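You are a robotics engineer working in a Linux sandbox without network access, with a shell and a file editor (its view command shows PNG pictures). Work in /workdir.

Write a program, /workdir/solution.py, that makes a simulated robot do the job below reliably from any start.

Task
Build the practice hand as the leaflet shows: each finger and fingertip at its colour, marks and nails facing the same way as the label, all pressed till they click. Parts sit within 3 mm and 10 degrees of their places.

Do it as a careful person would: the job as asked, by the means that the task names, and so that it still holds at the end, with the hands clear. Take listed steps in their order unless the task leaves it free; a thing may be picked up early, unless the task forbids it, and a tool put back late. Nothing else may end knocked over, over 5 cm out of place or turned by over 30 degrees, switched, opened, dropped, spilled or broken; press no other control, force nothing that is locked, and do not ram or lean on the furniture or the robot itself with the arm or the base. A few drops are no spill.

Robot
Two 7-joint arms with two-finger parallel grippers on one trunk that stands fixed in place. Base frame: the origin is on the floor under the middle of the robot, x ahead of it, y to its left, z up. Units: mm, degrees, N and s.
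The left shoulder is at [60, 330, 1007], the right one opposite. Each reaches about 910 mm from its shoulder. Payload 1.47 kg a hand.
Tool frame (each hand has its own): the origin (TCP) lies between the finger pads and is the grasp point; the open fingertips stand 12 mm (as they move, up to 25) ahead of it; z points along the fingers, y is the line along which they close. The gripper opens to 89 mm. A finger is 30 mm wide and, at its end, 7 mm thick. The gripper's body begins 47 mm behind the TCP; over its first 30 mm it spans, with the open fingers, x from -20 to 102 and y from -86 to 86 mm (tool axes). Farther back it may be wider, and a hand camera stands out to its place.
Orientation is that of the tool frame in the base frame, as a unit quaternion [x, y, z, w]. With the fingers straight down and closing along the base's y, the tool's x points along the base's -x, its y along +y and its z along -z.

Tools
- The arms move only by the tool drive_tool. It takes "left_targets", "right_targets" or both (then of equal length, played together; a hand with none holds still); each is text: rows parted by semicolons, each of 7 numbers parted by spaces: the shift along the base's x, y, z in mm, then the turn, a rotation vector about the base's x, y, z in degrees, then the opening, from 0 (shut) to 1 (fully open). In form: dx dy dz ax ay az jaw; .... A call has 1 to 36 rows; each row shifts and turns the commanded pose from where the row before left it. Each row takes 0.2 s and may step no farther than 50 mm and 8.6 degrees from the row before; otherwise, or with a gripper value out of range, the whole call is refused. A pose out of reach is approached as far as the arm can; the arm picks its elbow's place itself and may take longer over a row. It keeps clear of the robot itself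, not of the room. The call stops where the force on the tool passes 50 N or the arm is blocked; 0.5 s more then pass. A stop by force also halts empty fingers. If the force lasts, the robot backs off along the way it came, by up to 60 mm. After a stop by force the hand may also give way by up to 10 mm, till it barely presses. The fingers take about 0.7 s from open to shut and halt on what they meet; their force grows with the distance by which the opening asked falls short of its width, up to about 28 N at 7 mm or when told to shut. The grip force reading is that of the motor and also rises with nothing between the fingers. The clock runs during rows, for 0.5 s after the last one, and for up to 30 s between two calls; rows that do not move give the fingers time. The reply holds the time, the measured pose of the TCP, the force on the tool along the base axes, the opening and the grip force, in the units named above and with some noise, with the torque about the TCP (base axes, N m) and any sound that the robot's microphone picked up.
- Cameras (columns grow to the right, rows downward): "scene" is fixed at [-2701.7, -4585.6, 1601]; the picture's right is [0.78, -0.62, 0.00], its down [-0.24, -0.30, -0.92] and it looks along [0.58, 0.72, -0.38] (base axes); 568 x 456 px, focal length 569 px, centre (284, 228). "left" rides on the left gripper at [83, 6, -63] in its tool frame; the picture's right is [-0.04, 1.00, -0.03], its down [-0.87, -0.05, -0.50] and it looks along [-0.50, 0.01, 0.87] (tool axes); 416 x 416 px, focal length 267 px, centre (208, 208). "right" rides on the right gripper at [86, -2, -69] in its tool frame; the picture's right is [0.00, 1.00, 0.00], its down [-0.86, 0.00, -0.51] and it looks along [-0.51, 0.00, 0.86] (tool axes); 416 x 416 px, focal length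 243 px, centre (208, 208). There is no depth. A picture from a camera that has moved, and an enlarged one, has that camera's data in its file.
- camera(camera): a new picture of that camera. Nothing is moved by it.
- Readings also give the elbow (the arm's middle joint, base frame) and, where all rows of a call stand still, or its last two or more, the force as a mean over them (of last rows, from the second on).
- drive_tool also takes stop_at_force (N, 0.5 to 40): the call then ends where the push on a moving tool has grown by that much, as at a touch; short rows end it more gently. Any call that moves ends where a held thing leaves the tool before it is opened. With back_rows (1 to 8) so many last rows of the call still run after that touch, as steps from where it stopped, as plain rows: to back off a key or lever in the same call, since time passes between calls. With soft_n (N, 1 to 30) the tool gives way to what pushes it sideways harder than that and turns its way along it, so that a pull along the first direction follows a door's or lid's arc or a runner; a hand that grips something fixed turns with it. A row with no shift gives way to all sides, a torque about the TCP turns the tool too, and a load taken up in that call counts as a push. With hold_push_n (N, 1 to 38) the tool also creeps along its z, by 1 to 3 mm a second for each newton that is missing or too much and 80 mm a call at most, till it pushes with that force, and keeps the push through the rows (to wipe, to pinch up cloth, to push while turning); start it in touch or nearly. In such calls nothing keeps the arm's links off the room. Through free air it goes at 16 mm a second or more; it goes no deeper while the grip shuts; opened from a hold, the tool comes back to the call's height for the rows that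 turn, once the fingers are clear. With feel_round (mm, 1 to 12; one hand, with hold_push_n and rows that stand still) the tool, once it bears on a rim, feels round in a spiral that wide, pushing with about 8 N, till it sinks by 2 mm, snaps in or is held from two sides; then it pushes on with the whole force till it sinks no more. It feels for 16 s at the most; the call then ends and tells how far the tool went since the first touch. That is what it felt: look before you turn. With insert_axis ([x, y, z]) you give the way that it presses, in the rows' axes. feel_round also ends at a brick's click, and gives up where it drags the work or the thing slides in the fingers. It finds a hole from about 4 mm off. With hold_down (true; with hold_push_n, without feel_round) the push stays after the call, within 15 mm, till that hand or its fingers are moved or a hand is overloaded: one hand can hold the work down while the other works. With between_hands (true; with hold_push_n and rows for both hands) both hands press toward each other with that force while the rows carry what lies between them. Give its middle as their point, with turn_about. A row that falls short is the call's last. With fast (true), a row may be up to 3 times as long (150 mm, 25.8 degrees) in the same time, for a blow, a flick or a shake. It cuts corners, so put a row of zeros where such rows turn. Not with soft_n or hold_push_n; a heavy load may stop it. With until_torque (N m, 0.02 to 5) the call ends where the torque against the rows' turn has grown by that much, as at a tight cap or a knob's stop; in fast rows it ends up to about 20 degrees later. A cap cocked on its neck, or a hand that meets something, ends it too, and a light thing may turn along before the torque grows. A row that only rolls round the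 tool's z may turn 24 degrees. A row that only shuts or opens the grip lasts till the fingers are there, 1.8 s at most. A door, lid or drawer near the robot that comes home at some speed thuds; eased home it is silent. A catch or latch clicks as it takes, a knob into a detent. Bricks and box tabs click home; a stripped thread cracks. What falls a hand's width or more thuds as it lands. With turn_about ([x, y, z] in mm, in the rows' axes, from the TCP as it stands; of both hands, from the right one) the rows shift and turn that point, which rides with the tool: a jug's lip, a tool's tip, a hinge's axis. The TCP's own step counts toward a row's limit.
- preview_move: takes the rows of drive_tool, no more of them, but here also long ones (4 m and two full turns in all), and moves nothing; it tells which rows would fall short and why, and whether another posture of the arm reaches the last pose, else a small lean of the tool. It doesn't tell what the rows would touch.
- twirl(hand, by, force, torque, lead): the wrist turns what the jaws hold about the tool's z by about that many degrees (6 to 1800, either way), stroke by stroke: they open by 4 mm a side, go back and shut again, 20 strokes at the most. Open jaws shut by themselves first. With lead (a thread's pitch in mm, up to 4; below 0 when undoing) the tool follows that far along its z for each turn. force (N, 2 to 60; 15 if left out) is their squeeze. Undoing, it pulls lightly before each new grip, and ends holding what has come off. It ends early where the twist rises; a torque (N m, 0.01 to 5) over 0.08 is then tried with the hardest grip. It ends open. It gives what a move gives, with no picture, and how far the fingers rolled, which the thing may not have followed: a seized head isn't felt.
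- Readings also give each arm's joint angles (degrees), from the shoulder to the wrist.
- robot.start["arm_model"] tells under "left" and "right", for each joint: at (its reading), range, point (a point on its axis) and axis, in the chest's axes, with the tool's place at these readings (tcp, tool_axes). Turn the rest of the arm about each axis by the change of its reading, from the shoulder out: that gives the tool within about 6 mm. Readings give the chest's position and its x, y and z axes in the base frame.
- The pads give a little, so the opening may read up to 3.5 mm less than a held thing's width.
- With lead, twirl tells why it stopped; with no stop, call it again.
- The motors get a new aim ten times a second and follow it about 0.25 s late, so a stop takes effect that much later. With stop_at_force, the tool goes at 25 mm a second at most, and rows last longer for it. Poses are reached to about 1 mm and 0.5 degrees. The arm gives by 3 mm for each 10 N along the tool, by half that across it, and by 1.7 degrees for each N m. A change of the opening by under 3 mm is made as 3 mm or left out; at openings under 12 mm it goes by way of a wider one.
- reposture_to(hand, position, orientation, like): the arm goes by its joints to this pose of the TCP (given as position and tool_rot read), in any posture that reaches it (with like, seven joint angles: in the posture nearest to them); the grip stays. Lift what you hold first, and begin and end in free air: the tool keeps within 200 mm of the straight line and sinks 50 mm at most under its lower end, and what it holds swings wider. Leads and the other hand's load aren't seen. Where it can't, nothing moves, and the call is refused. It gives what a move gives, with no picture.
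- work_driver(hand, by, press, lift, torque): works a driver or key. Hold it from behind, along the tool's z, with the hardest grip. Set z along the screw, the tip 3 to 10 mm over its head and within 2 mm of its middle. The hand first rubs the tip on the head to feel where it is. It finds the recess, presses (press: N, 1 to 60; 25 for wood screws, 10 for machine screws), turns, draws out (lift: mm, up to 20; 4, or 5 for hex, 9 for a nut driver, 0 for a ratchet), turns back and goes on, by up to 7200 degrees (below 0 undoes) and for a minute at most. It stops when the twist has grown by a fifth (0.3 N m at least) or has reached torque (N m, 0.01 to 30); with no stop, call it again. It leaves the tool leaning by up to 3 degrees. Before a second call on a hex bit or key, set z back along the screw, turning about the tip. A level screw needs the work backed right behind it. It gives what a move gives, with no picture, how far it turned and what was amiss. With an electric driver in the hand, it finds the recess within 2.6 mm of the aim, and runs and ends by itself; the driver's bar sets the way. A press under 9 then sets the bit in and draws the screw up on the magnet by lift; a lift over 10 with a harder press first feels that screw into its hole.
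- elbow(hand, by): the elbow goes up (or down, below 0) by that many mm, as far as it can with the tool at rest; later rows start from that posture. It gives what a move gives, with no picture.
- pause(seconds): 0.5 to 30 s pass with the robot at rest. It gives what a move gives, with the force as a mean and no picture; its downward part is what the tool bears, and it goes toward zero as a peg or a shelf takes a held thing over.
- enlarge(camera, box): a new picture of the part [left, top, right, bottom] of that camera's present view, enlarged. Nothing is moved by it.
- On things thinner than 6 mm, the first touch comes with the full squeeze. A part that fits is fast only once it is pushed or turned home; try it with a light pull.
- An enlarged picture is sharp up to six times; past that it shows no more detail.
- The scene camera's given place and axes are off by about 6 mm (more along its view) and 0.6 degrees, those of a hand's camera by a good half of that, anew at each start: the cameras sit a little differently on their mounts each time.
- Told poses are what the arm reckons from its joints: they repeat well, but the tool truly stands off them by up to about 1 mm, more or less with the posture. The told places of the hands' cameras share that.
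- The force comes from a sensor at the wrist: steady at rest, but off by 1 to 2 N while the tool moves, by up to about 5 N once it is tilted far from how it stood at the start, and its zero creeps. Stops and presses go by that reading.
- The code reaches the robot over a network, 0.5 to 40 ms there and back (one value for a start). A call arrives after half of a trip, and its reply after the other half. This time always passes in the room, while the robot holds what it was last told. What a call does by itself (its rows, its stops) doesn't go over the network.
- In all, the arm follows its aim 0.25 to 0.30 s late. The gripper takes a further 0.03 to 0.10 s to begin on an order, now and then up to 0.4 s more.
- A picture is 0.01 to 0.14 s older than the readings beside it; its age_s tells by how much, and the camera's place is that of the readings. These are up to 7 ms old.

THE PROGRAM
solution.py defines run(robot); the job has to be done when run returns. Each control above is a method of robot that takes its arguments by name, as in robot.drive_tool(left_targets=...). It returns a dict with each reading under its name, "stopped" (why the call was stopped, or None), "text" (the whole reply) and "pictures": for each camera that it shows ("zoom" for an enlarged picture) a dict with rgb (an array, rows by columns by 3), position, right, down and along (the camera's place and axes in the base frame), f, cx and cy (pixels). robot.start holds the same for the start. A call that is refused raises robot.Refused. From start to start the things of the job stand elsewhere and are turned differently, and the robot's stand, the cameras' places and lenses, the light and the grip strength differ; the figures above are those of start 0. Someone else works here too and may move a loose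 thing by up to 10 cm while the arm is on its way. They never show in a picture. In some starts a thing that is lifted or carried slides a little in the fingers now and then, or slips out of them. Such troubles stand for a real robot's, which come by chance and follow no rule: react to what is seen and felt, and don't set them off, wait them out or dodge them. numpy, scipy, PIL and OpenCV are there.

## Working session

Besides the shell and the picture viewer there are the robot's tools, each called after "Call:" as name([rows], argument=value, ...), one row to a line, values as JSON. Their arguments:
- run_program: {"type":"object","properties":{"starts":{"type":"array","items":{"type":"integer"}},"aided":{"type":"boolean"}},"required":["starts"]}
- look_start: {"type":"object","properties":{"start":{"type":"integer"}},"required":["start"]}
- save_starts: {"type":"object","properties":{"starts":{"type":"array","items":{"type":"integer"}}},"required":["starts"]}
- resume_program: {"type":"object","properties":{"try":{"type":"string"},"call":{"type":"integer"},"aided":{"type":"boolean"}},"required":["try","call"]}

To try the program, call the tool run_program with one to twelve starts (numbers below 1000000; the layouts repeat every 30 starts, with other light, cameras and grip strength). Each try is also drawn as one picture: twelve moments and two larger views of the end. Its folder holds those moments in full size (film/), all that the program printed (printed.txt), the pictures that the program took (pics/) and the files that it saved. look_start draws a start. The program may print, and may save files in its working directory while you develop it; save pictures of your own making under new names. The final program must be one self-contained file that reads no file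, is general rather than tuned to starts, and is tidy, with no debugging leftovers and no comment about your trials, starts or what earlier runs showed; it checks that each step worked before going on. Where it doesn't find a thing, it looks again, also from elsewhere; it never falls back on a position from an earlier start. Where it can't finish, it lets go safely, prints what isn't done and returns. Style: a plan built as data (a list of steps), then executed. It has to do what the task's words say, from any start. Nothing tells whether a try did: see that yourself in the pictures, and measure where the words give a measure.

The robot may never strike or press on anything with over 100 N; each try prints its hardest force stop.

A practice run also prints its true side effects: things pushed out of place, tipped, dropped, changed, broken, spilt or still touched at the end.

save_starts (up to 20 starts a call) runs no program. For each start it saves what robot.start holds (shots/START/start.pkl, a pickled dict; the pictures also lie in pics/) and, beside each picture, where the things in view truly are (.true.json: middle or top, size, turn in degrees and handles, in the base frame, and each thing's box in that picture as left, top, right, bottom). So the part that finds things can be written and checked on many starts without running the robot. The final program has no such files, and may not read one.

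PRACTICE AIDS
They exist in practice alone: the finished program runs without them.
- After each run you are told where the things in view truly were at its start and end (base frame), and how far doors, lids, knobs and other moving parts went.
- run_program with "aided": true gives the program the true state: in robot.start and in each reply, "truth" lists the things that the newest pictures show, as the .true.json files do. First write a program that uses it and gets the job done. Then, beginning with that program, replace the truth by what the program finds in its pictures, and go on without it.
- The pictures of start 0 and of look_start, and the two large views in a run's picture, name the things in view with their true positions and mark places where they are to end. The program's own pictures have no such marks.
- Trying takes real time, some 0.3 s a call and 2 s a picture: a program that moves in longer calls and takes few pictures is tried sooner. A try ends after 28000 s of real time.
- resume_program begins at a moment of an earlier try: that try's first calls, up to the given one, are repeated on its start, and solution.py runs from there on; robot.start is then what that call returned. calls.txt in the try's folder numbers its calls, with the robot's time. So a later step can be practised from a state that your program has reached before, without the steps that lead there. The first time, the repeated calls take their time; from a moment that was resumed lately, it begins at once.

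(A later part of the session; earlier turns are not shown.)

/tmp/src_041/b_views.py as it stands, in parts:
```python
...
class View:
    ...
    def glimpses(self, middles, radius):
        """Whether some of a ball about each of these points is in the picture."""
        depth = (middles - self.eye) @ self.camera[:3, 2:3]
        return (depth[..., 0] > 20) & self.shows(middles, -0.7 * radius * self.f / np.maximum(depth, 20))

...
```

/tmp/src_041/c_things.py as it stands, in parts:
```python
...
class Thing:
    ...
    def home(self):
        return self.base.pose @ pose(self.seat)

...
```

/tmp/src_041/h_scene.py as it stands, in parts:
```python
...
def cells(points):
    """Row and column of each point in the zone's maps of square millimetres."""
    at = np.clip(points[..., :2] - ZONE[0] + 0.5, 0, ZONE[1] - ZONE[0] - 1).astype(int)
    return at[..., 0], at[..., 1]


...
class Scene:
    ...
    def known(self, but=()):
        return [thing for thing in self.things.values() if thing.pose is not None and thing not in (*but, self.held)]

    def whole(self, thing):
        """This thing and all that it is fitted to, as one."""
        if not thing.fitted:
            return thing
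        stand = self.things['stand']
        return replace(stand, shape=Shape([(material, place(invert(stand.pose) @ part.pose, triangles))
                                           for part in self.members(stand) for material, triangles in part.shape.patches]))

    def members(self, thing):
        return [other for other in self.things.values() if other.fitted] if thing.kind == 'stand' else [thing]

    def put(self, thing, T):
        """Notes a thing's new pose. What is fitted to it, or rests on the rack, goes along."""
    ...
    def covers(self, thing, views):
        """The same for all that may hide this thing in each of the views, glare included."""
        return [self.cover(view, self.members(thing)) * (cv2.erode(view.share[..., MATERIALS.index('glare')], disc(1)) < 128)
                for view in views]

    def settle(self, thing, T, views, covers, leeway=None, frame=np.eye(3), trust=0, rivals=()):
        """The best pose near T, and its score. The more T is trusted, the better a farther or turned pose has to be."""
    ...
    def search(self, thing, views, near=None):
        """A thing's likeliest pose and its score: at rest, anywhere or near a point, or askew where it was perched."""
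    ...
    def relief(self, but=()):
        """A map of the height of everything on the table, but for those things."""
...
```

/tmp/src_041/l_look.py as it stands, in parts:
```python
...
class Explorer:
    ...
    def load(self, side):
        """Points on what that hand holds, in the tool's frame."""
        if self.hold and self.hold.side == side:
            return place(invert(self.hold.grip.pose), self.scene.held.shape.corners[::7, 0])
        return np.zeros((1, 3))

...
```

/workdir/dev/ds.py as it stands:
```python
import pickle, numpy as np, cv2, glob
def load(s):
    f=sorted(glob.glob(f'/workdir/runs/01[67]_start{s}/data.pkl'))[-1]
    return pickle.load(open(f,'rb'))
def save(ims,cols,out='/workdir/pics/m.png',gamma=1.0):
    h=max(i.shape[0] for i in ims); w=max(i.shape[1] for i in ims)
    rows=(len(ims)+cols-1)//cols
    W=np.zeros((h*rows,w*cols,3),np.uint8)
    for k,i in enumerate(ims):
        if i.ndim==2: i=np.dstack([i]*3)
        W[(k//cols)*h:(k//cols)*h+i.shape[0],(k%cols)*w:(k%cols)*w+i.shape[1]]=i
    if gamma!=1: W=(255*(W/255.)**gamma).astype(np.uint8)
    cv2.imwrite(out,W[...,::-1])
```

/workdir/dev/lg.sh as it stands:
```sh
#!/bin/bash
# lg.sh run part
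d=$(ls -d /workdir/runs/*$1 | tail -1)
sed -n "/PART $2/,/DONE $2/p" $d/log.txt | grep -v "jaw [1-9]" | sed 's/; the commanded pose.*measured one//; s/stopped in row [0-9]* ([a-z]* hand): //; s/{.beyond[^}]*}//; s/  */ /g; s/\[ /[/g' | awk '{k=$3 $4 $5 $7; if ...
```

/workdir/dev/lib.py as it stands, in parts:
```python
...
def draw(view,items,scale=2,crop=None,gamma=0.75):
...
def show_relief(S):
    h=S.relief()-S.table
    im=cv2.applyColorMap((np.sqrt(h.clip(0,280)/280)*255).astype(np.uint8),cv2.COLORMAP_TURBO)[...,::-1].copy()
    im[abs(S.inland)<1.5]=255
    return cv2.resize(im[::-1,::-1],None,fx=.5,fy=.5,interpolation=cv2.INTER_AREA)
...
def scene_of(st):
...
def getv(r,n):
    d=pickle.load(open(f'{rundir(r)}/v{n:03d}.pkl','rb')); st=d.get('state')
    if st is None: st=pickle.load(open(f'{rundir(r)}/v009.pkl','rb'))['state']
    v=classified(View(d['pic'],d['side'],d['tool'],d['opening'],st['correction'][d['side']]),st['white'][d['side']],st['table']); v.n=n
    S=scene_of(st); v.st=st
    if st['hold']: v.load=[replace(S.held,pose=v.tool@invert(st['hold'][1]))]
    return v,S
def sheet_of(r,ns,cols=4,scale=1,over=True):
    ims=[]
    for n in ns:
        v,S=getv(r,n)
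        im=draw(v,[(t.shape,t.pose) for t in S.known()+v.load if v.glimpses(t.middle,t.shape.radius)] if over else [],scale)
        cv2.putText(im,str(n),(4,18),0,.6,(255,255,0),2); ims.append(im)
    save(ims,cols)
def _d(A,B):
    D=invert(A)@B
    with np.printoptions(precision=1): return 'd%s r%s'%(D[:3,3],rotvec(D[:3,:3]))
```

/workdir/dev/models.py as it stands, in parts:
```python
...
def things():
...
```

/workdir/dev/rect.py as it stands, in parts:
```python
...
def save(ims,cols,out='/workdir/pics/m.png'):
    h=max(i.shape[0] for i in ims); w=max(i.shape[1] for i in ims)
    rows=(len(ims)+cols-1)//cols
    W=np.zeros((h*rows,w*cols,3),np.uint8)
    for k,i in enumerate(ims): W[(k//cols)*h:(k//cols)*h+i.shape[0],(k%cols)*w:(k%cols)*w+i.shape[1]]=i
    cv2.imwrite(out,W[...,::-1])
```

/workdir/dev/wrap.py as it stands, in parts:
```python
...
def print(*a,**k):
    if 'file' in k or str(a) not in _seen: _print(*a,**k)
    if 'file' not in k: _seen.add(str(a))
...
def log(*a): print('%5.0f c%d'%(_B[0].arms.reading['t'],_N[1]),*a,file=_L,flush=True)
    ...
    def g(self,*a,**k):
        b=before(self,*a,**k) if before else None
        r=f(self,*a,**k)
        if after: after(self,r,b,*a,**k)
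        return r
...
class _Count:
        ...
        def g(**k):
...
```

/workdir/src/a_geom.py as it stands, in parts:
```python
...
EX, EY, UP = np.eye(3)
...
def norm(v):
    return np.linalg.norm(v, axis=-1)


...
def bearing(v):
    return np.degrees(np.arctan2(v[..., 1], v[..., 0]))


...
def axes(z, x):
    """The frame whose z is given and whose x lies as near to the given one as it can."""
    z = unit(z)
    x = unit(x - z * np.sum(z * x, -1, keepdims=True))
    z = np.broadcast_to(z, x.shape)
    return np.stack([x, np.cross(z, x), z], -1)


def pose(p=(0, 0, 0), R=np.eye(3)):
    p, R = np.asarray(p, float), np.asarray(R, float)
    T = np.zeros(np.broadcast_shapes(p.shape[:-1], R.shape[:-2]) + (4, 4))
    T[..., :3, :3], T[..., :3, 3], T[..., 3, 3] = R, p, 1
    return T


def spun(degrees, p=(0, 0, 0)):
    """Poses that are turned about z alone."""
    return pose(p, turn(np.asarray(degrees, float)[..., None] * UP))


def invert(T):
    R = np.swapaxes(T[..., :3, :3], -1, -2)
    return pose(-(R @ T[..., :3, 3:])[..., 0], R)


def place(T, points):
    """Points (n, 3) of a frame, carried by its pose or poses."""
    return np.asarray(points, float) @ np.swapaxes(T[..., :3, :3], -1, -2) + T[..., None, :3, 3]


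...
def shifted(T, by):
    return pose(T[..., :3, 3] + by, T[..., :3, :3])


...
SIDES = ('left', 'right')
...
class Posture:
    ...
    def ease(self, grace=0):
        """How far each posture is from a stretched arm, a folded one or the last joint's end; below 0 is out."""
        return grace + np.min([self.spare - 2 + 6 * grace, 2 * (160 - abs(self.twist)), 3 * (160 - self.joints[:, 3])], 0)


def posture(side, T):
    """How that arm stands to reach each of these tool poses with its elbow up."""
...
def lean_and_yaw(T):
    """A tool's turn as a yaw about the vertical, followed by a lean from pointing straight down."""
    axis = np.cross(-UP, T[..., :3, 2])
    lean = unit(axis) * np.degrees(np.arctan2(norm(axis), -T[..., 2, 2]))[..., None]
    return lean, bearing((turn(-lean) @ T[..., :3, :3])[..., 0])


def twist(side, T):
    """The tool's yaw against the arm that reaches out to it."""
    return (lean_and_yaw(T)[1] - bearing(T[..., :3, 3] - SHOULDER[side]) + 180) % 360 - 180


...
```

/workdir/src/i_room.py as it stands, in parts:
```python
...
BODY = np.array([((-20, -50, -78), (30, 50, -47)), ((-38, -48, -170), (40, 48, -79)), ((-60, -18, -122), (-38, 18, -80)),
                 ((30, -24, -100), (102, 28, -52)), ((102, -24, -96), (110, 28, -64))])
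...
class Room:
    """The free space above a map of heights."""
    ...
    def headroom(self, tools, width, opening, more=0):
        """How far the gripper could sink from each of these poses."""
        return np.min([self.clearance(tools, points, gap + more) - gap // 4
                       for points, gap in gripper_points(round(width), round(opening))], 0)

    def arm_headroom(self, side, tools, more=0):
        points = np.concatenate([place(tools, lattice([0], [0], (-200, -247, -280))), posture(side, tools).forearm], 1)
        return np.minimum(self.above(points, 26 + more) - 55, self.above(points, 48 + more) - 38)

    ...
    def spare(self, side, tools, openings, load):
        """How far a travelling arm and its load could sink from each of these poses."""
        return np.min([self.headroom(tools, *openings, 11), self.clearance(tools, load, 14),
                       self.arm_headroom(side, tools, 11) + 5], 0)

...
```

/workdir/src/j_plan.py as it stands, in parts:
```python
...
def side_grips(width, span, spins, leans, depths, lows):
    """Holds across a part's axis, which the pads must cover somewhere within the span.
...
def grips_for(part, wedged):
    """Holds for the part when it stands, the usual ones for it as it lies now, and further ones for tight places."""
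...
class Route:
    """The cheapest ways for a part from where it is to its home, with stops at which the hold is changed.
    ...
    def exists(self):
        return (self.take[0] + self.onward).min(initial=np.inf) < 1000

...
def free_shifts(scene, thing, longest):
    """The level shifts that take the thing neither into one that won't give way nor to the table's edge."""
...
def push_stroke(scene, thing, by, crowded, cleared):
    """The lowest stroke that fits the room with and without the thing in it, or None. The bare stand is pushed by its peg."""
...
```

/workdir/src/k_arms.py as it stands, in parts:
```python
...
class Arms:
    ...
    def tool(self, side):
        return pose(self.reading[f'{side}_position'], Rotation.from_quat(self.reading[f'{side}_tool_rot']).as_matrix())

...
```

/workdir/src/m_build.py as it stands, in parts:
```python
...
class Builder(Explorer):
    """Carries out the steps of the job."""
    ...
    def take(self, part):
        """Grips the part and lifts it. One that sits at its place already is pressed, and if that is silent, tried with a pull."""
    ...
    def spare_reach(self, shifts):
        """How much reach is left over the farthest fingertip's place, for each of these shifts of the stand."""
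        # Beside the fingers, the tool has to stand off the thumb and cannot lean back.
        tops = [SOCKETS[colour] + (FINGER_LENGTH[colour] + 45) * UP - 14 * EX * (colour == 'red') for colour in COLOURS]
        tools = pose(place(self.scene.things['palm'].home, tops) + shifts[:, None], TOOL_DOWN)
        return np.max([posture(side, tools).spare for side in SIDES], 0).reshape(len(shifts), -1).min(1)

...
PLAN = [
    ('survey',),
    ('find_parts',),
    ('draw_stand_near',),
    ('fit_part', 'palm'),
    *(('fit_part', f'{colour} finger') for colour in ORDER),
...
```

View /workdir/pics/m.png

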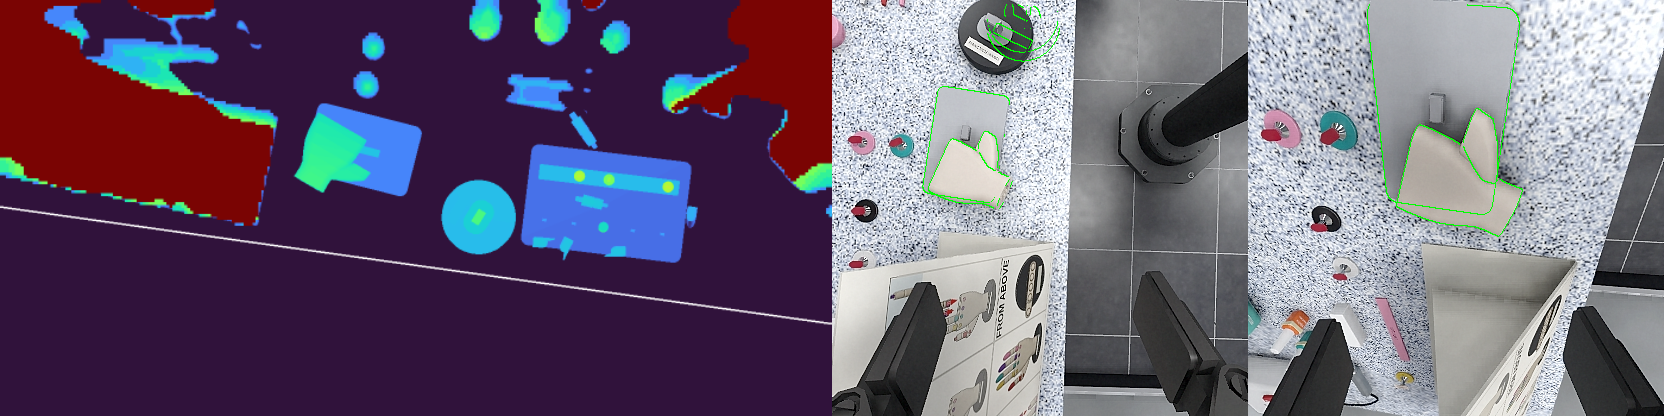

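```bash
cd /workdir && export OMP_NUM_THREADS=1; dev/lg.sh 049_start58 "teal tip" | grep "PUSH\|SETB\|feel" | head -8; echo; dev/lg.sh 049_start58 "purple tip" | grep "PUSH\|SETB\|feel\|see v[0-9]* purple" | head -14;  grep -c PUSHED runs/049_start58/log.txt; cat > /tmp/a.py <<'E'
exec(open('/workdir/dev/lib.py').read())
r='049_start58'
st=pickle.load(open(f'/workdir/runs/{r}/s_purple_tip.pkl','rb')); S=scene_of(st); p=S.things['purple tip']
print(p.pose, S.things['stand'].pose[:3,3])
R=Route(S,p); print(R.exists(), np.isfinite(R.take[0]).sum(0), [(k,np.isfinite(R.put[R.kinds==k]).sum(),R.rest[R.kinds==k].min()) for k in set(R.kinds)])
n=max(int(f[-7:-4]) for f in glob.glob(f'/workdir/runs/{r}/v*.pkl'))
ims=[cv2.resize(show_relief(S),(832,416))]
a=[]
for n in (n-1,n):
    v,S2=getv(r,n); a.append(draw(v,[(t.shape,t.pose) for t in S2.known() if v.glimpses(t.middle,t.shape.radius)],1))
save([ims[0],np.hstack(a)],2)
E
python3 /tmp/a.py
```

```text
1213 c468 feel None off [0.2 -0.5 0.1] F [0.2 -0.4 0.4]
1242 c482 PUSHED teal tip [27.7 -16. 0. ] [22. 5.4 0.4]
1242 c482 SETBACK there was no room to take it
1321 c500 feel None off [0.1 -0.6 -0.5] F [0.5 -0.7 0.8]
1346 c512 PUSHED teal tip [19.7 3.5 0. ] [20.1 1.6 0.2]
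1346 c512 SETBACK there was no room to take it
1423 c532 feel None off [-0. 0.4 0. ] F [0.4 -0.7 1.1]
1449 c544 PUSHED teal tip [-39.4 -6.9 0. ] [-18.6 -3.1 0.9]

2371 c888 see v227 purple tip 0.68 d[0.3 -0.3 0. ] r[-0.4 -0.4 -0.7] err[0 0 0]
2385 c894 see v230 purple tip 0.76 d[-0.1 0.4 0.1] r[0.8 -0.5 0. ] err[-1 0 -1]
2385 c894 SETBACK there was no room to take it
2406 c903 see v234 purple tip 0.70 d[0.1 -0.2 -0.1] r[-0.4 0.7 -0.9] err[-1 0 0]
2420 c909 see v237 purple tip 0.77 d[-0.1 0. -0. ] r[0.2 -0.5 1.6] err[0 0 -1]
2420 c909 SETBACK there was no room to take it
2441 c918 see v241 purple tip 0.73 d[0.4 -0.3 -0. ] r[-0.7 -1.1 -1.2] err[0 0 0]
2455 c924 see v244 purple tip 0.78 d[-0.9 0.4 0.2] r[0.6 2.3 0.1] err[-1 0 -1]
2455 c924 SETBACK there was no room to take it
2480 c933 see v248 purple tip 0.73 d[0.7 -0.4 -0.2] r[-0.5 -3. -0.3] err[0 0 -1]
2492 c939 see v251 purple tip 0.79 d[-0.8 0.4 0.2] r[0.7 3.4 0.2] err[-1 0 -1]
2492 c939 SETBACK there was no room to take it
2514 c948 see v255 purple tip 0.72 d[1. -0.4 -0.2] r[-0.7 -2.2 -1.5] err[0 1 0]
2527 c954 see v258 purple tip 0.77 d[-0.5 0.4 0.4] r[0.8 0.9 2.2] err[-1 0 0]
8
[[   0.1    -0.98    0.19  661.68]
 [   0.03   -0.19   -0.98 -306.68]
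 [   0.99    0.1     0.01  780.35]
 [   0.      0.      0.      1.  ]] [665.9   19.4  765.99]
False [  0 134] [(np.str_('spot'), np.int64(5331), np.float64(1000.0)), (np.str_('start'), np.int64(134), np.float64(1000.0)), (np.str_('home'), np.int64(0), np.float64(0.0))]
```

View /workdir/pics/m.png

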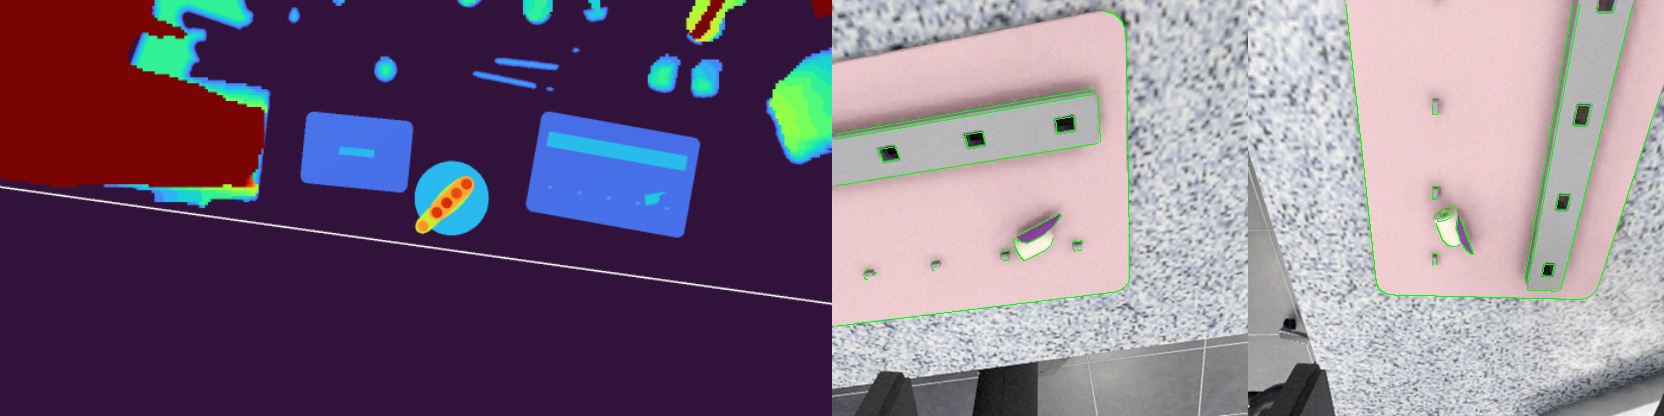

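```bash
cd /workdir && export OMP_NUM_THREADS=1; grep "PUSHED" runs/049_start58/log.txt; cat > /tmp/a.py <<'E'
exec(open('/workdir/dev/lib.py').read())
r='049_start58'
for nm in ('purple tip','teal tip'):
    st=pickle.load(open(f'/workdir/runs/{r}/s_{nm.replace(" ","_")}.pkl','rb')); S=scene_of(st); p=S.things[nm]
    R=Route(S,p); print(nm,R.exists(), np.isfinite(R.take[0]).sum(0), [(str(k),int(np.isfinite(R.put[R.kinds==k]).sum()),R.rest[R.kinds==k].min().round()) for k in set(R.kinds)],p.pose[:3,3],p.pose[:3,2])
    G=grips_for(p,[])[0]; T=p.home@np.array([g.pose for g in G]); h=R.room.headroom(T,17,22)
    ok=h>0.5; T=T[ok]; print(ok.sum())
    for sd in SIDES:
        a,b=posture(sd,T),posture(sd,shifted(T,22*UP)); k=np.argsort(-b.spare)[:6]
        print(sd,a.spare[k],b.spare[k],a.twist[k],norm(lean_and_yaw(T[k])[0]),R.room.arm_headroom(sd,T[k]))
B=Builder.__new__(Builder); B.scene=S; print(B.spare_reach(np.zeros((1,3))))
f=free_shifts(S,S.whole(S.things['stand']),44); print(len(f),B.spare_reach(f).max())
f=free_shifts(S,S.things['stand'],44); s=B.spare_reach(f); print(len(f),s.max(),f[s.argmax()],S.inland[cells(S.things['stand'].middle)])
E
python3 /tmp/a.py
```

```text
  171 c54  PUSHED stand [ -6.9 -39.4   0. ] [-16.5 -29.4   0.4]
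 1242 c482  PUSHED teal tip [ 27.7 -16.    0. ] [22.   5.4  0.4]
 1346 c512  PUSHED teal tip [19.7  3.5  0. ] [20.1  1.6  0.2]
 1449 c544  PUSHED teal tip [-39.4  -6.9   0. ] [-18.6  -3.1   0.9]
 1554 c576  PUSHED teal tip [23.6  4.2  0. ] [22.8  3.5  0.3]
 1660 c607  PUSHED teal tip [39.4  6.9  0. ] [39.3  7.4  0. ]
 1756 c641  PUSHED stand [15.  41.3  0. ] [15.7 38.1  0. ]
 1791 c655  PUSHED stand [ 2.1 11.8  0. ] [ 1.6 10.2 -0.1]
purple tip False [  0 134] [('home', 0, np.float64(0.0)), ('start', 134, np.float64(1000.0)), ('spot', 5331, np.float64(1000.0))] [ 661.68 -306.68  780.35] [ 0.19 -0.98  0.01]
16
left [-6.08 -6.08 -6.08 -6.08 -7.63 -7.63] [-13.88 -13.88 -13.88 -13.88 -15.56 -15.56] [-18.68 161.32 -18.68 161.32 161.32 -18.68] [0.09 0.09 0.09 0.09 0.09 0.09] [131.49 131.49 131.49 131.49 135.99 135.99]
right [-16.53 -16.53 -16.53 -16.53 -18.05 -18.05] [-24.21 -24.21 -24.21 -24.21 -25.86 -25.86] [-75.17 104.83 -75.17 104.83 104.83 -75.17] [0.09 0.09 0.09 0.09 0.09 0.09] [131.49 131.49 131.49 131.49 135.99 135.99]
teal tip True [92 80] [('home', 135, np.float64(0.0)), ('start', 172, np.float64(48.0)), ('spot', 11685, np.float64(7.0))] [ 622.89 -120.72  780.75] [ 0.97  0.24 -0.02]
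668
left [185.83 185.83 187.54 187.54 181.51 181.51] [187.   187.   186.08 186.08 181.18 181.18] [   5.34 -174.66 -174.66    5.34   -9.96  170.04] [44.03 44.03 44.03 44.03 44.05 44.05] [305.03 305.03 307.07 307.07 285.79 285.79]
right [194.77 194.77 199.17 199.17 195.75 195.75] [204.54 204.54 204.06 204.06 200.55 200.55] [   6.16 -173.84    6.16 -173.84   -9.14  170.86] [43.95 43.95 43.95 43.95 43.97 43.97] [285.48 285.48 288.8  288.8  313.94 313.94]
[8.18]
137 11.229202615772124
147 11.229202615772124 [-0. -8.  0.] 76.96816
```

```bash
cd /workdir && export OMP_NUM_THREADS=1; dev/lg.sh 049_start58 "teal tip" | head -12;  cat > /tmp/a.py <<'E'
exec(open('/workdir/dev/lib.py').read())
import re
r='049_start58'
L=open(f'/workdir/runs/{r}/log.txt').read(); L=L[L.index('PART teal tip'):]
n0=int(re.search(r'see v(\d+)',L).group(1))
ims=[]
for n in (n0,n0+1,n0+2,n0+5):
    v,S=getv(r,n); ims.append(draw(v,[(t.shape,t.pose) for t in S.known() if v.glimpses(t.middle,t.shape.radius)],1))
save(ims,4)
p=S.things['teal tip']; R=Route(S,p); print(R.exists(), np.isfinite(R.take[0]).sum(0),p.pose[:3,3],p.pose[:3,2])
E
python3 /tmp/a.py; dev/lg.sh 049_start59 "palm" | grep -v "REPOST" | cut -c1-130 | head -70
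```

```text
1082 c432 PART teal tip
1082 c432 grip right w17 lean 9 twist -6 padend [-3.9 -0.3 12.3] total 18.0
1093 c435 see v111 teal tip -0.23 REJECTED d[-0.7 1. 0. ] r[3.8 -0.4 9.2] err[5 -14 5]
1114 c445 see v115 rack 0.55 d[0.7 -0.5 0.6] r[0. 0.1 0.1] err[-1 -1 -1]
1114 c445 see v115 stand 0.74 d[-0. 0.1 -0.3] r[0.1 -0. 0.1] 
1114 c445 see v115 yellow tip 0.78 d[-1.8 0.2 -0.5] r[-0.7 5.5 0.5] err[-1 0 -1]
1114 c445 see v115 teal tip -0.34 REJECTED d[2.4 -0.4 0.1] r[0.5 -8.3 15.1] err[4 -13 5]
1114 c445 see v115 teal tip 0.55 d[-4.3 -19.7 -1. ] r[-14.3 -8.8 -85.1] err[0 0 0]
1114 c445 HUNT teal tip [634.6 -102.5 775.5]
1132 c451 see v118 teal tip 0.61 d[0.2 0.2 0.2] r[1. -2.1 1.6] err[0 -1 0]
1152 c459 see v122 rack 0.60 d[0.2 -0.1 0.2] r[0. 0. 0.] err[-1 -1 -1]
1152 c459 see v122 stand 0.74 d[0.2 -0.1 -0.1] r[-0. -0. -0.] 
False [0 0] [ 617.09 -102.27  774.85] [ 1.   -0.01  0.05]
103 c41 PART palm
103 c41 HUNT stand [544.9 157.6 782.4]
153 c48 see v17 stand 0.70 d[-0. 0.5 0.2] r[0. 0. 0.] 
153 c48 HUNT palm [559. 411.5 780.2]
169 c54 see v20 palm 0.81 d[0.1 0.8 0.3] r[-1. -0.3 0.8] err[0 -1 0]
169 c54 grip left w56 lean 34 twist -65 padend [-0. -2.6 5.6] total 10.5
176 c56 see v21 palm 0.59 d[-0.4 0.3 -0.9] r[0.2 0.2 0.3] err[-1 0 0]
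184 c59 feel None off [0.2 0.3 0.7] F [-0.1 0.4 0.9]
187 c61 jaw 0 -> 56.4 F [0.2 0. 0.5]
187 c62 inhand v22 0.39 d[-0.7 0.2 -0.1] r[0.1 0.5 0.2] err[-2 0 -1]
190 c64 next stand [544.5 157.5 783.6] z[0 0 100] yaw104 lean 60 twist 35 cam high
196 c66 see v23 stand 0.21 REJECTED d[-0.5 -0.2 0. ] r[-0. 0. 1.2] 
206 c72 inhand v24 0.49 d[0.1 1.3 0. ] r[2.8 -0.1 0.1] err[-2 1 0]
210 c73 feel 0.2 off [-0.3 0.7 0.2] F [-0.5 0.5 0.2]
213 c75 SETBACK the stand is not where it was
215 c76 HUNT stand [544.5 157.5 782.6]
229 c83 see v27 stand 0.76 d[-0. 0. 0.3] r[-0. 0. -0.] 
229 c83 HUNT palm [558.4 411.6 781.7]
243 c89 see v30 palm 0.81 d[1.2 -0.4 1.1] r[-0.2 -0.2 -0.4] err[0 0 0]
243 c89 grip left w56 lean 34 twist -65 padend [-0. -2.6 5.6] total 15.5
250 c91 see v31 palm 0.58 d[-0.5 0.3 -0.6] r[0.3 0.5 -0.3] err[0 0 0]
258 c94 feel None off [-0.4 -0.6 -0.3] F [-0.4 0.5 0.8]
261 c96 jaw 0 -> 56.4 F [-0.8 0.7 0.8]
261 c97 inhand v32 0.41 d[-0.5 0. 0.2] r[0.2 0.1 0.7] err[-2 0 0]
265 c99 next stand [544.5 157.4 783.9] z[0 0 100] yaw104 lean 60 twist 34 cam high
270 c101 see v33 stand 0.21 REJECTED d[-0.4 -0.1 0. ] r[-0. 0. 1.1] 
281 c107 inhand v34 0.41 d[0.2 0. -0. ] r[0.2 -0.2 0. ] err[-2 1 -1]
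284 c108 feel 0.0 off [0. 0.8 0. ] F [-0.8 0.9 0.9]
288 c110 SETBACK the stand is not where it was
289 c111 HUNT stand [544.5 157.4 782.9]
304 c118 see v37 stand 0.58 d[-0. -0. 0.] r[-0. -0. -0.] 
304 c118 HUNT palm [559.6 411.8 781.8]
318 c124 see v40 palm 0.81 d[1.1 -0.4 1. ] r[-0.2 -0.1 0.2] err[0 0 0]
318 c124 grip left w56 lean 34 twist -65 padend [-0. -2.6 5.6] total 20.4
329 c127 see v41 palm 0.59 d[-0.2 0.8 -0.8] r[0.5 0.1 0.4] err[-1 0 0]
329 c127 grip left w56 lean 35 twist -64 padend [-0. -2.6 5.6] total 20.4
337 c130 feel None off [0. -0.1 0.5] F [-0.1 0.4 0.5]
340 c132 jaw 0 -> 56.4 F [-0.5 0.5 3. ]
340 c133 inhand v42 0.42 d[-0.6 -0.1 -0.3] r[-0. 0.3 0.3] err[-1 0 0]
343 c135 next stand [544.5 157.4 783.9] z[0 0 100] yaw104 lean 60 twist 34 cam high
349 c137 see v43 stand 0.23 REJECTED d[-0.3 -0. 0. ] r[0. 0. 0.8] 
359 c143 inhand v44 0.43 d[-0. -0. -0.1] r[0.3 -0. -0.1] err[-1 -1 -1]
363 c144 feel -0.2 off [0.5 0.2 -0.2] F [0.1 0.6 0.7]
366 c146 SETBACK the stand is not where it was
368 c147 HUNT stand [544.5 157.4 782.9]
382 c154 see v47 stand 0.57 d[-0.1 -0.1 -0. ] r[-0. 0. 0.1] 
382 c154 HUNT palm [560.4 412.3 781.8]
396 c160 see v50 palm 0.80 d[1.6 -0.7 1.7] r[-0.5 -0.5 -0.3] err[0 -1 0]
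396 c160 grip left w56 lean 49 twist 115 padend [-0. -2.9 -1.6] total 22.5
405 c162 see v51 palm 0.66 d[0.3 -0.1 -0.5] r[-2.4 0. 7.8] err[0 -1 0]
405 c162 grip left w56 lean 47 twist 118 padend [-0. -2.9 -1.6] total 22.4
413 c165 feel 4.4 off [-0.5 -0.2 4.4] F [-0.6 0.8 1.6]
438 c176 see v55 palm 0.84 d[0. -0.2 0.4] r[2. 0.1 -7.7] err[0 -1 0]
438 c176 see v55 palm board 0.72 d[-0.1 0.3 -0.6] r[0. 0. 0.2] 
438 c176 SETBACK the pads met something on their way down
441 c177 HUNT stand [544.6 157.4 782.9]
454 c183 see v58 stand 0.72 d[0.2 0.1 -0.3] r[0. 0. 0.] 
454 c183 HUNT palm [562.6 412.2 781.6]
468 c189 see v61 palm 0.81 d[0.1 0.7 0.1] r[0.5 -0.1 0. ] err[0 -1 0]
468 c189 grip left w56 lean 42 twist 115 padend [-0. -0.6 4. ] total 25.2
474 c191 see v62 palm 0.68 d[-0. 0.2 -0.3] r[-0.8 -0.1 1.3] err[-1 -1 1]
474 c191 grip left w56 lean 41 twist 115 padend [-0. -0.6 4. ] total 25.2
482 c194 feel None off [-0.1 -0. 0.9] F [-0.2 0.5 0.8]
484 c196 jaw 0 -> 55.9 F [-1. 0.3 3.4]
484 c197 inhand v63 0.42 d[-0.4 -1.4 0.6] r[1. 0.2 -8.4] err[-1 0 1]
488 c199 next stand [544.5 157.6 783.6] z[0 0 100] yaw-76 lean 53 twist 40 cam low
496 c202 see v64 stand 0.36 d[-0. 1.1 0.5] r[-0. -0. -0.1] 
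498 c204 inhand v65 0.39 d[0.1 0.5 0.5] r[-0.1 0.3 0.8] err[1 1 0]
502 c206 feel 18.7 off [0.1 -0.9 18.7] F [0.6 0.5 0. ]
506 c207 push 6 moved [0.4 0.4 -0.5] 1.2deg F [2.4 -0.3 4.4] op 55.9
```

View /workdir/pics/m.png

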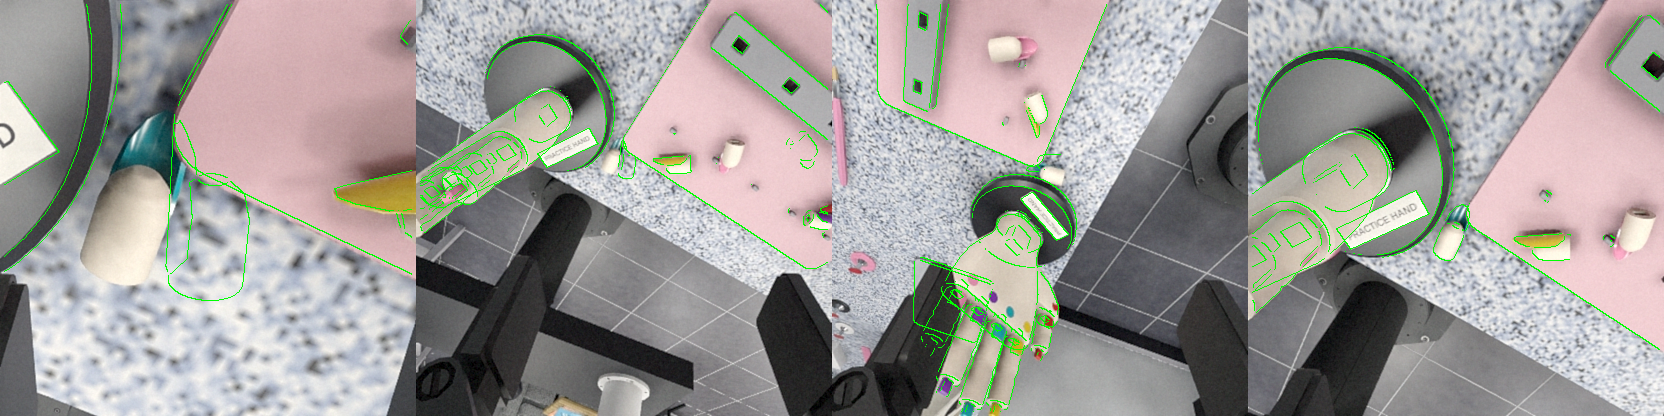

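```bash
cd /workdir && export OMP_NUM_THREADS=1; dev/lg.sh 049_start59 "palm" | grep -v "REPOST" | cut -c1-130 | tail -n +71 | head -32; dev/lg.sh 049_start59 "pink tip" | cut -c1-150 | head -16; python3 - <<'E'
exec(open('/workdir/dev/lib.py').read())
sheet_of('049_start59',[23,51,64,65])
E
```

```text
506 c208 ! ['left hand out of reach, approached as far as the arm can: row 2 (row 2: the arm is stretched; short by 0.0 mm and 0.0
506 c208 STOP None it sank and bears again, or is held from two sides
513 c208 push 6 it sank and bears again, or is held from two sides moved [-0.3 0. -0.5] 1.9deg F [1.4 -0.7 -0.5] op 55.9
513 c209 ! ['left hand out of reach, approached as far as the arm can: row 12 (row 12: the arm is stretched; short by 0.0 mm and 0
516 c209 push 6 out of reach moved [0. 0. -0.1] 0.2deg F [3.4 -1.5 2.8] op 55.9
516 c210 see v66 stand 0.16 REJECTED d[-0.6 -2.1 -0.1] r[-0. 0. 0.4] 
518 c211 SETBACK it would not go in
520 c212 next stand [543.4 157.3 784.1] z[0 0 100] yaw104 lean 53 twist -138 cam low
530 c215 see v67 stand 0.33 d[0.2 -1.4 -0.1] r[-0. 0.1 -1.3] 
532 c217 inhand v68 0.37 d[0.4 0.9 -0.3] r[2.4 -0.7 -3.6] err[-2 -2 0]
536 c219 feel 18.9 off [-0.2 0.2 18.9] F [-0.2 0.5 0.5]
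540 c220 push 6 moved [-0.2 0.1 -0.1] 0.4deg F [0.3 0.4 3.9] op 55.9
540 c221 STOP None it sank and bears again, or is held from two sides
556 c221 push 6 it sank and bears again, or is held from two sides moved [-3.1 3. -0.4] 3.5deg F [1.1 -0.7 0.8] op 55.9
559 c222 push 6 moved [1. -0.8 -1.1] 0.6deg F [1. -0.3 4. ] op 55.9
559 c223 see v69 stand 0.21 REJECTED d[-0.5 2.6 0. ] r[0. 0. -1.1] 
562 c224 SETBACK it would not go in
568 c228 next spot [683. 173.4 791.7] z[-50 -86 -6] yaw-30 lean 40 twist 80 cam high
577 c231 inhand v70 0.37 d[0.1 -1.2 1.2] r[-5.4 -0.5 -1. ] err[-1 0 4]
579 c232 feel 19.0 off [-0.4 -0. 19. ] F [-0.5 0.1 -1.1]
580 c233 feel 18.6 off [0.3 0.1 18.6] F [-0.4 0.2 -0.7]
580 c233 SETBACK its place is taken
586 c237 next stand [544.7 157.8 784. ] z[0 0 100] yaw103 lean 50 twist -134 cam low
595 c240 see v71 stand 0.36 d[-0.3 0.1 0.1] r[-0. 0. 2.3] 
597 c242 inhand v72 0.30 d[0.5 -2.6 1.9] r[-3.2 -0.6 1. ] err[-5 -3 3]
601 c244 feel 24.6 off [0.5 0.1 24.6] F [0.2 -0.1 0.2]
604 c245 push 6 moved [0. -0.2 -0.5] 0.9deg F [0.5 -0.1 3.5] op 55.9
621 c246 push 6 moved [6.2 14. -2.1] 1.6deg F [0.5 -0.4 6.1] op 55.9
624 c247 push 6 moved [0. 0.2 0.1] 0.2deg F [0.1 -0.7 5. ] op 55.9
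624 c248 see v73 stand 0.27 d[0. 0.1 -0.1] r[-0. 0. -0.2] 
627 c249 SETBACK it would not go in
629 c250 next stand [544.5 157.6 784. ] z[0 0 100] yaw105 lean 46 twist -133 cam low
1750 c713 PART pink tip
1750 c713 grip right w17 lean 60 twist 37 padend [6.5 0.2 4.5] total 14.4
1762 c716 see v163 pink tip 0.70 d[-0.7 -0. -0.3] r[-0.3 2.6 -1. ] err[0 1 0]
1762 c716 grip right w17 lean 57 twist 36 padend [6.5 0.3 4.5] total 14.3
1772 c719 feel -1.3 off [0.2 -0.3 -1.3] F [1.8 0.1 -0.3]
1774 c721 jaw 0 -> 16.8 F [1.8 0.2 -1.2]
1774 c722 inhand v164 0.49 d[0.9 -0.2 -0.1] r[-0.6 -3. 1.2] err[1 1 -1]
1779 c724 next spot [615. 270. 759.3] z[0 0 100] yaw180 lean 33 twist 134 cam low
1779 c725 REPOSTURE [0 23 18 118 71 39 -110] got [-1 23 19 118 71 39 -110] [569.3, -59.2, 853.0] 
1784 c726 REPOSTURE [12 23 9 110 35 47 -73] got [7 23 13 112 45 44 -84] [557.8, -52.9, 855.6] stopped (right hand): the held thing left the tool
1785 c727 ! ['heard: thud, thud']
1794 c728 SETBACK the pink tip is no longer in the grip
1796 c729 SETBACK the pink tip is no longer in the grip
1796 c729 HUNT pink tip [595. 268.7 813.4]
1821 c739 see v167 pink tip 0.00 REJECTED d[0. 0. 0.] r[0. 0. 0.] err[270 -2 765]
1821 c739 see v167 pink tip -1.00 REJECTED None 
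```

View /workdir/pics/m.png

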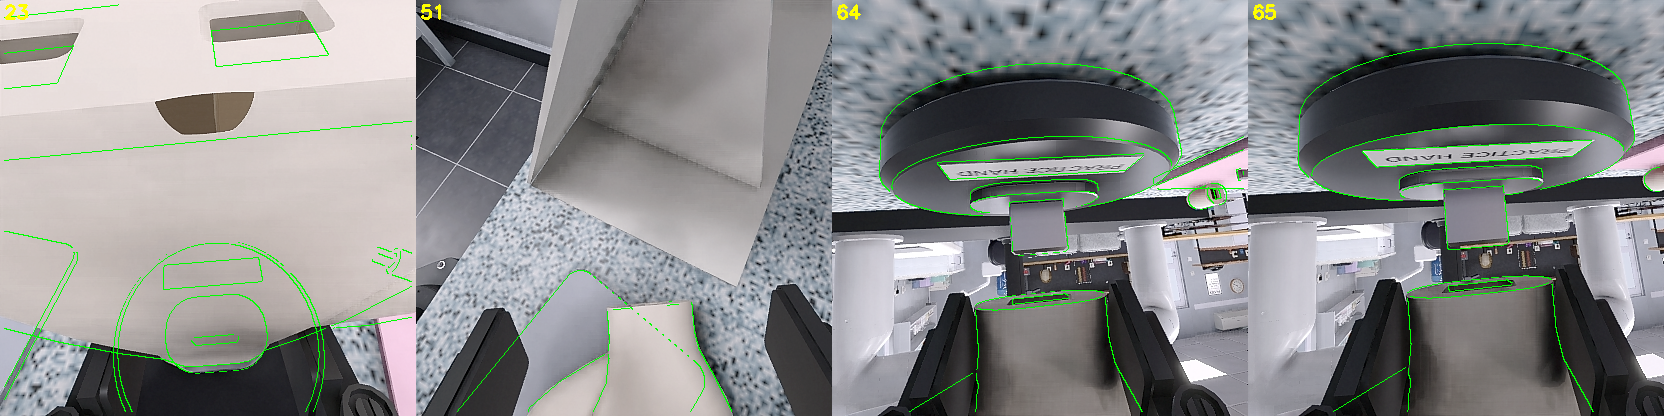

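```bash
cd /workdir && export OMP_NUM_THREADS=1; cat > /tmp/a.py <<'E'
exec(open('/workdir/dev/lib.py').read())
r='049_start58'
st=pickle.load(open(f'/workdir/runs/{r}/s_purple_tip.pkl','rb')); S=scene_of(st)
B=Builder.__new__(Builder); B.scene=S; print(B.spare_reach(np.zeros((1,3))))
sd=S.things['stand']; f=free_shifts(S,sd,44); s=B.spare_reach(f); k=np.argsort(-s)[:60]
a,b=Room(S.relief()),Room(S.relief(S.members(sd)))
for i in k[::3]:
    q=push_stroke(S,sd,f[i],a,b); print(f[i][:2].round(),bearing(f[i]).round(),s[i].round(),q and (q.side,round(q.rise)))
v,S=getv('049_start59',63); p=S.held; T=v.load[0].pose; c=S.covers(p,[v])
for lw in ((.6,1,1,8,8,4),(.6,1,1,2,2,4),(.6,1,1,1,1,4),(.6,1,1,.5,.5,4)):
    U,q=S.settle(p,T,[v],c,lw,axes(v.tool[:3,1],UP),trust=.025); print(lw,_d(T,U),q)
v,S=getv('049_start59',51); p=S.things['palm']; T=p.pose; c=S.covers(p,[v])
for lw in (None,(8,8,2,1,1,10),(12,12,1,.1,.1,10)):
    U,q=S.settle(p,T,[v],c,lw,trust=.015); print(lw,_d(T,U),q)
E
python3 /tmp/a.py; for f in runs/0{34,35,36,37,38,39,40,49}*/log.txt; do sed -n '/PART palm/,/DONE palm/p' $f | grep -v "REPOST\| ! " | grep -A1 "next \(stand\|home\).*lean [5-6][0-9].*high" | grep "see.*stand" | sed "s|^|${f:5:12} |" ; done | awk '{print $1,$7,$8,$9,$10,$11}' | sort -k2 -n | head -24
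```

```text
[-23.18]
[ -0. -44.] -90.0 -5.0 None
[ -0. -32.] -90.0 -10.0 None
[  7. -39.] -80.0 -13.0 None
[ -0. -20.] -90.0 -15.0 None
[ -2. -12.] -100.0 -16.0 None
[  3. -20.] -80.0 -18.0 None
[  3. -16.] -80.0 -19.0 None
[ 12. -34.] -70.0 -20.0 None
[ 11. -30.] -70.0 -20.0 None
[  8. -23.] -70.0 -21.0 None
[  7. -19.] -70.0 -21.0 None
[  4. -11.] -70.0 -22.0 None
[ 1. -4.] -70.0 -23.0 None
[ 4. -7.] -60.0 -24.0 None
[  8. -14.] -60.0 -24.0 None
[ 12. -21.] -60.0 -25.0 None
[ 14. -24.] -60.0 -25.0 None
[1. 8.] 80.0 -25.0 ('right', 15)
[ 4. -1.] -20.0 -26.0 None
[1. 4.] 70.0 -26.0 ('right', 12)
(0.6, 1, 1, 8, 8, 4) d[-0.4 -1.5  0.6] r[ 1.1  0.3 -8.7] 0.4231261909412772
(0.6, 1, 1, 2, 2, 4) d[-0.5 -0.   0.1] r[ 0.9  0.8 -1.6] 0.4217363896835432
(0.6, 1, 1, 1, 1, 4) d[-0.5  0.3  0.1] r[ 0.9  0.7 -0.4] 0.4218195780196255
(0.6, 1, 1, 0.5, 0.5, 4) d[-0.4  0.3  0.1] r[ 0.8  0.6 -0.1] 0.4017390056535551
None d[ 0.3 -1.1 -0.5] r[-3.4  0.3  8.3] 0.6585458819692898
(8, 8, 2, 1, 1, 10) d[ 0.3 -0.4 -0.6] r[-0.2  0.2  0.5] 0.6332296845212886
(12, 12, 1, 0.1, 0.1, 10) d[ 0.4 -0.2 -0.7] r[ 0.   0.1 -0. ] 0.6301680331818807
040_start135 0.21 REJECTED d[-0.2 -0.9 -0.
049_start59/ 0.21 REJECTED d[-0.4 -0.1 0.
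049_start59/ 0.21 REJECTED d[-0.5 -0.2 0.
040_start135 0.22 REJECTED d[ 5.5 -6.7
040_start135 0.23 REJECTED d[ 4. -5.3
049_start59/ 0.23 REJECTED d[-0.3 -0. 0.
040_start135 0.24 REJECTED d[-0.6 -0.2 -0.2]
040_start135 0.30 d[-0.5 -0.3 -0.1] r[-0.
037_start91/ 0.32 d[-0. 1.1 -0.1] r[
039_start121 0.32 d[0.3 0.7 0. ]
040_start138 0.35 d[ 0.2 0.3 -0.
038_start93/ 0.37 d[0.5 0. 0. ]
037_start45/ 0.39 d[ 0.3 0. -0.3]
039_start124 0.39 d[-0.2 -0.4 -0. ]
038_start77/ 0.40 d[-0.5 -0.2 -0.2] r[-0.
037_start75/ 0.41 d[-0.6 -0.1 -0.1] r[-0.
049_start50/ 0.41 d[-0. -0.3 -0.2] r[-0.
037_start64/ 0.42 d[-0.1 0.2 -0.6] r[-0.
037_start47/ 0.44 d[-3.6 -0.3 0.3] r[
038_start78/ 0.44 d[ 0.8 0.3 -0.1]
039_start123 0.44 d[-0.6 0.3 0.2] r[
040_start137 0.44 d[ 0.3 -0.1 -0.2]
039_start129 0.45 d[ 0.2 0.3 -0.6]
038_start105 0.46 d[ 0.1 -0.9 -0.2]
```

```bash
cd /workdir && export OMP_NUM_THREADS=1; cat > /tmp/a.py <<'E'
exec(open('/workdir/dev/lib.py').read())
r='049_start58'
st=pickle.load(open(f'/workdir/runs/{r}/s_purple_tip.pkl','rb')); S=scene_of(st)
names=[s[1] for s in PLAN if s[0]=='fit_part'][1:]
for depths in ((15,7),(23,15,7)):
  for i,nm in enumerate(names):
    for j,m in enumerate(names):
        t=S.things[m]; t.pose=t.home if j<=i else None; t.fitted=j<i
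    p=S.things[nm]; room=Room(S.relief([p]))
    length = 17 if p.kind == 'tip' else p.shape.high[2] - 9
    lows = (1.5, 6) if p.kind == 'tip' else (length - 24, length - 11)
    G=side_grips(17, (0, length), range(0, 360, 15), (0, 10, 20, 32), depths, lows)
    G=[g for g in G if not np.all((place(invert(g.pose), p.hull)[:, None] > BODY[:, 0] - 3) & (place(invert(g.pose), p.hull)[:, None] < BODY[:, 1] + 3), -1).any()]
    P=np.array([g.pose for g in G]); ok=room.headroom(p.home@P,17,22)>0.5; L=(invert(S.things['stand'].pose)@p.home@P)[ok]
    out=[]
    for yaw in range(0,360,30):
        best=0
        for d in range(600,860,10):
            T=spun(yaw,(60+d,330,765))@L
            if np.minimum(posture('left',T).ease(),posture('left',shifted(T,22*UP)).ease()).max()>0: best=d
        out.append(best)
    print(depths,nm,out)
E
python3 /tmp/a.py
```

```text
(15, 7) teal finger [850, 850, 840, 840, 830, 830, 830, 830, 830, 840, 840, 850]
(15, 7) yellow finger [850, 850, 830, 750, 690, 690, 690, 690, 690, 750, 830, 850]
(15, 7) red finger [850, 850, 850, 790, 680, 640, 630, 640, 680, 790, 850, 850]
(15, 7) pink finger [810, 800, 820, 840, 850, 850, 850, 850, 850, 840, 820, 800]
(15, 7) purple finger [760, 750, 720, 680, 760, 820, 840, 820, 760, 680, 720, 750]
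(15, 7) teal tip [840, 830, 830, 820, 820, 810, 810, 810, 820, 820, 830, 830]
(15, 7) yellow tip [850, 830, 780, 720, 650, 640, 640, 640, 650, 720, 780, 830]
(15, 7) red tip [850, 850, 840, 770, 700, 630, 620, 630, 700, 770, 840, 850]
(15, 7) pink tip [790, 780, 740, 740, 820, 850, 850, 850, 820, 740, 740, 780]
(15, 7) purple tip [660, 660, 660, 670, 750, 810, 840, 810, 750, 670, 660, 660]
(23, 15, 7) teal finger [850, 850, 840, 840, 830, 830, 830, 830, 830, 840, 840, 850]
(23, 15, 7) yellow finger [850, 850, 830, 750, 730, 770, 790, 770, 730, 750, 830, 850]
(23, 15, 7) red finger [850, 850, 850, 790, 680, 640, 630, 640, 680, 790, 850, 850]
(23, 15, 7) pink finger [810, 800, 820, 840, 850, 850, 850, 850, 850, 840, 820, 800]
(23, 15, 7) purple finger [810, 790, 740, 700, 760, 820, 840, 820, 760, 710, 770, 810]
(23, 15, 7) teal tip [840, 830, 830, 820, 820, 810, 810, 810, 820, 820, 830, 830]
(23, 15, 7) yellow tip [850, 830, 780, 720, 700, 720, 730, 730, 720, 720, 780, 830]
(23, 15, 7) red tip [850, 850, 840, 770, 700, 630, 620, 630, 700, 770, 840, 850]
(23, 15, 7) pink tip [790, 790, 790, 750, 820, 850, 850, 850, 820, 750, 790, 790]
(23, 15, 7) purple tip [700, 700, 690, 680, 750, 810, 840, 810, 750, 670, 670, 690]
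```

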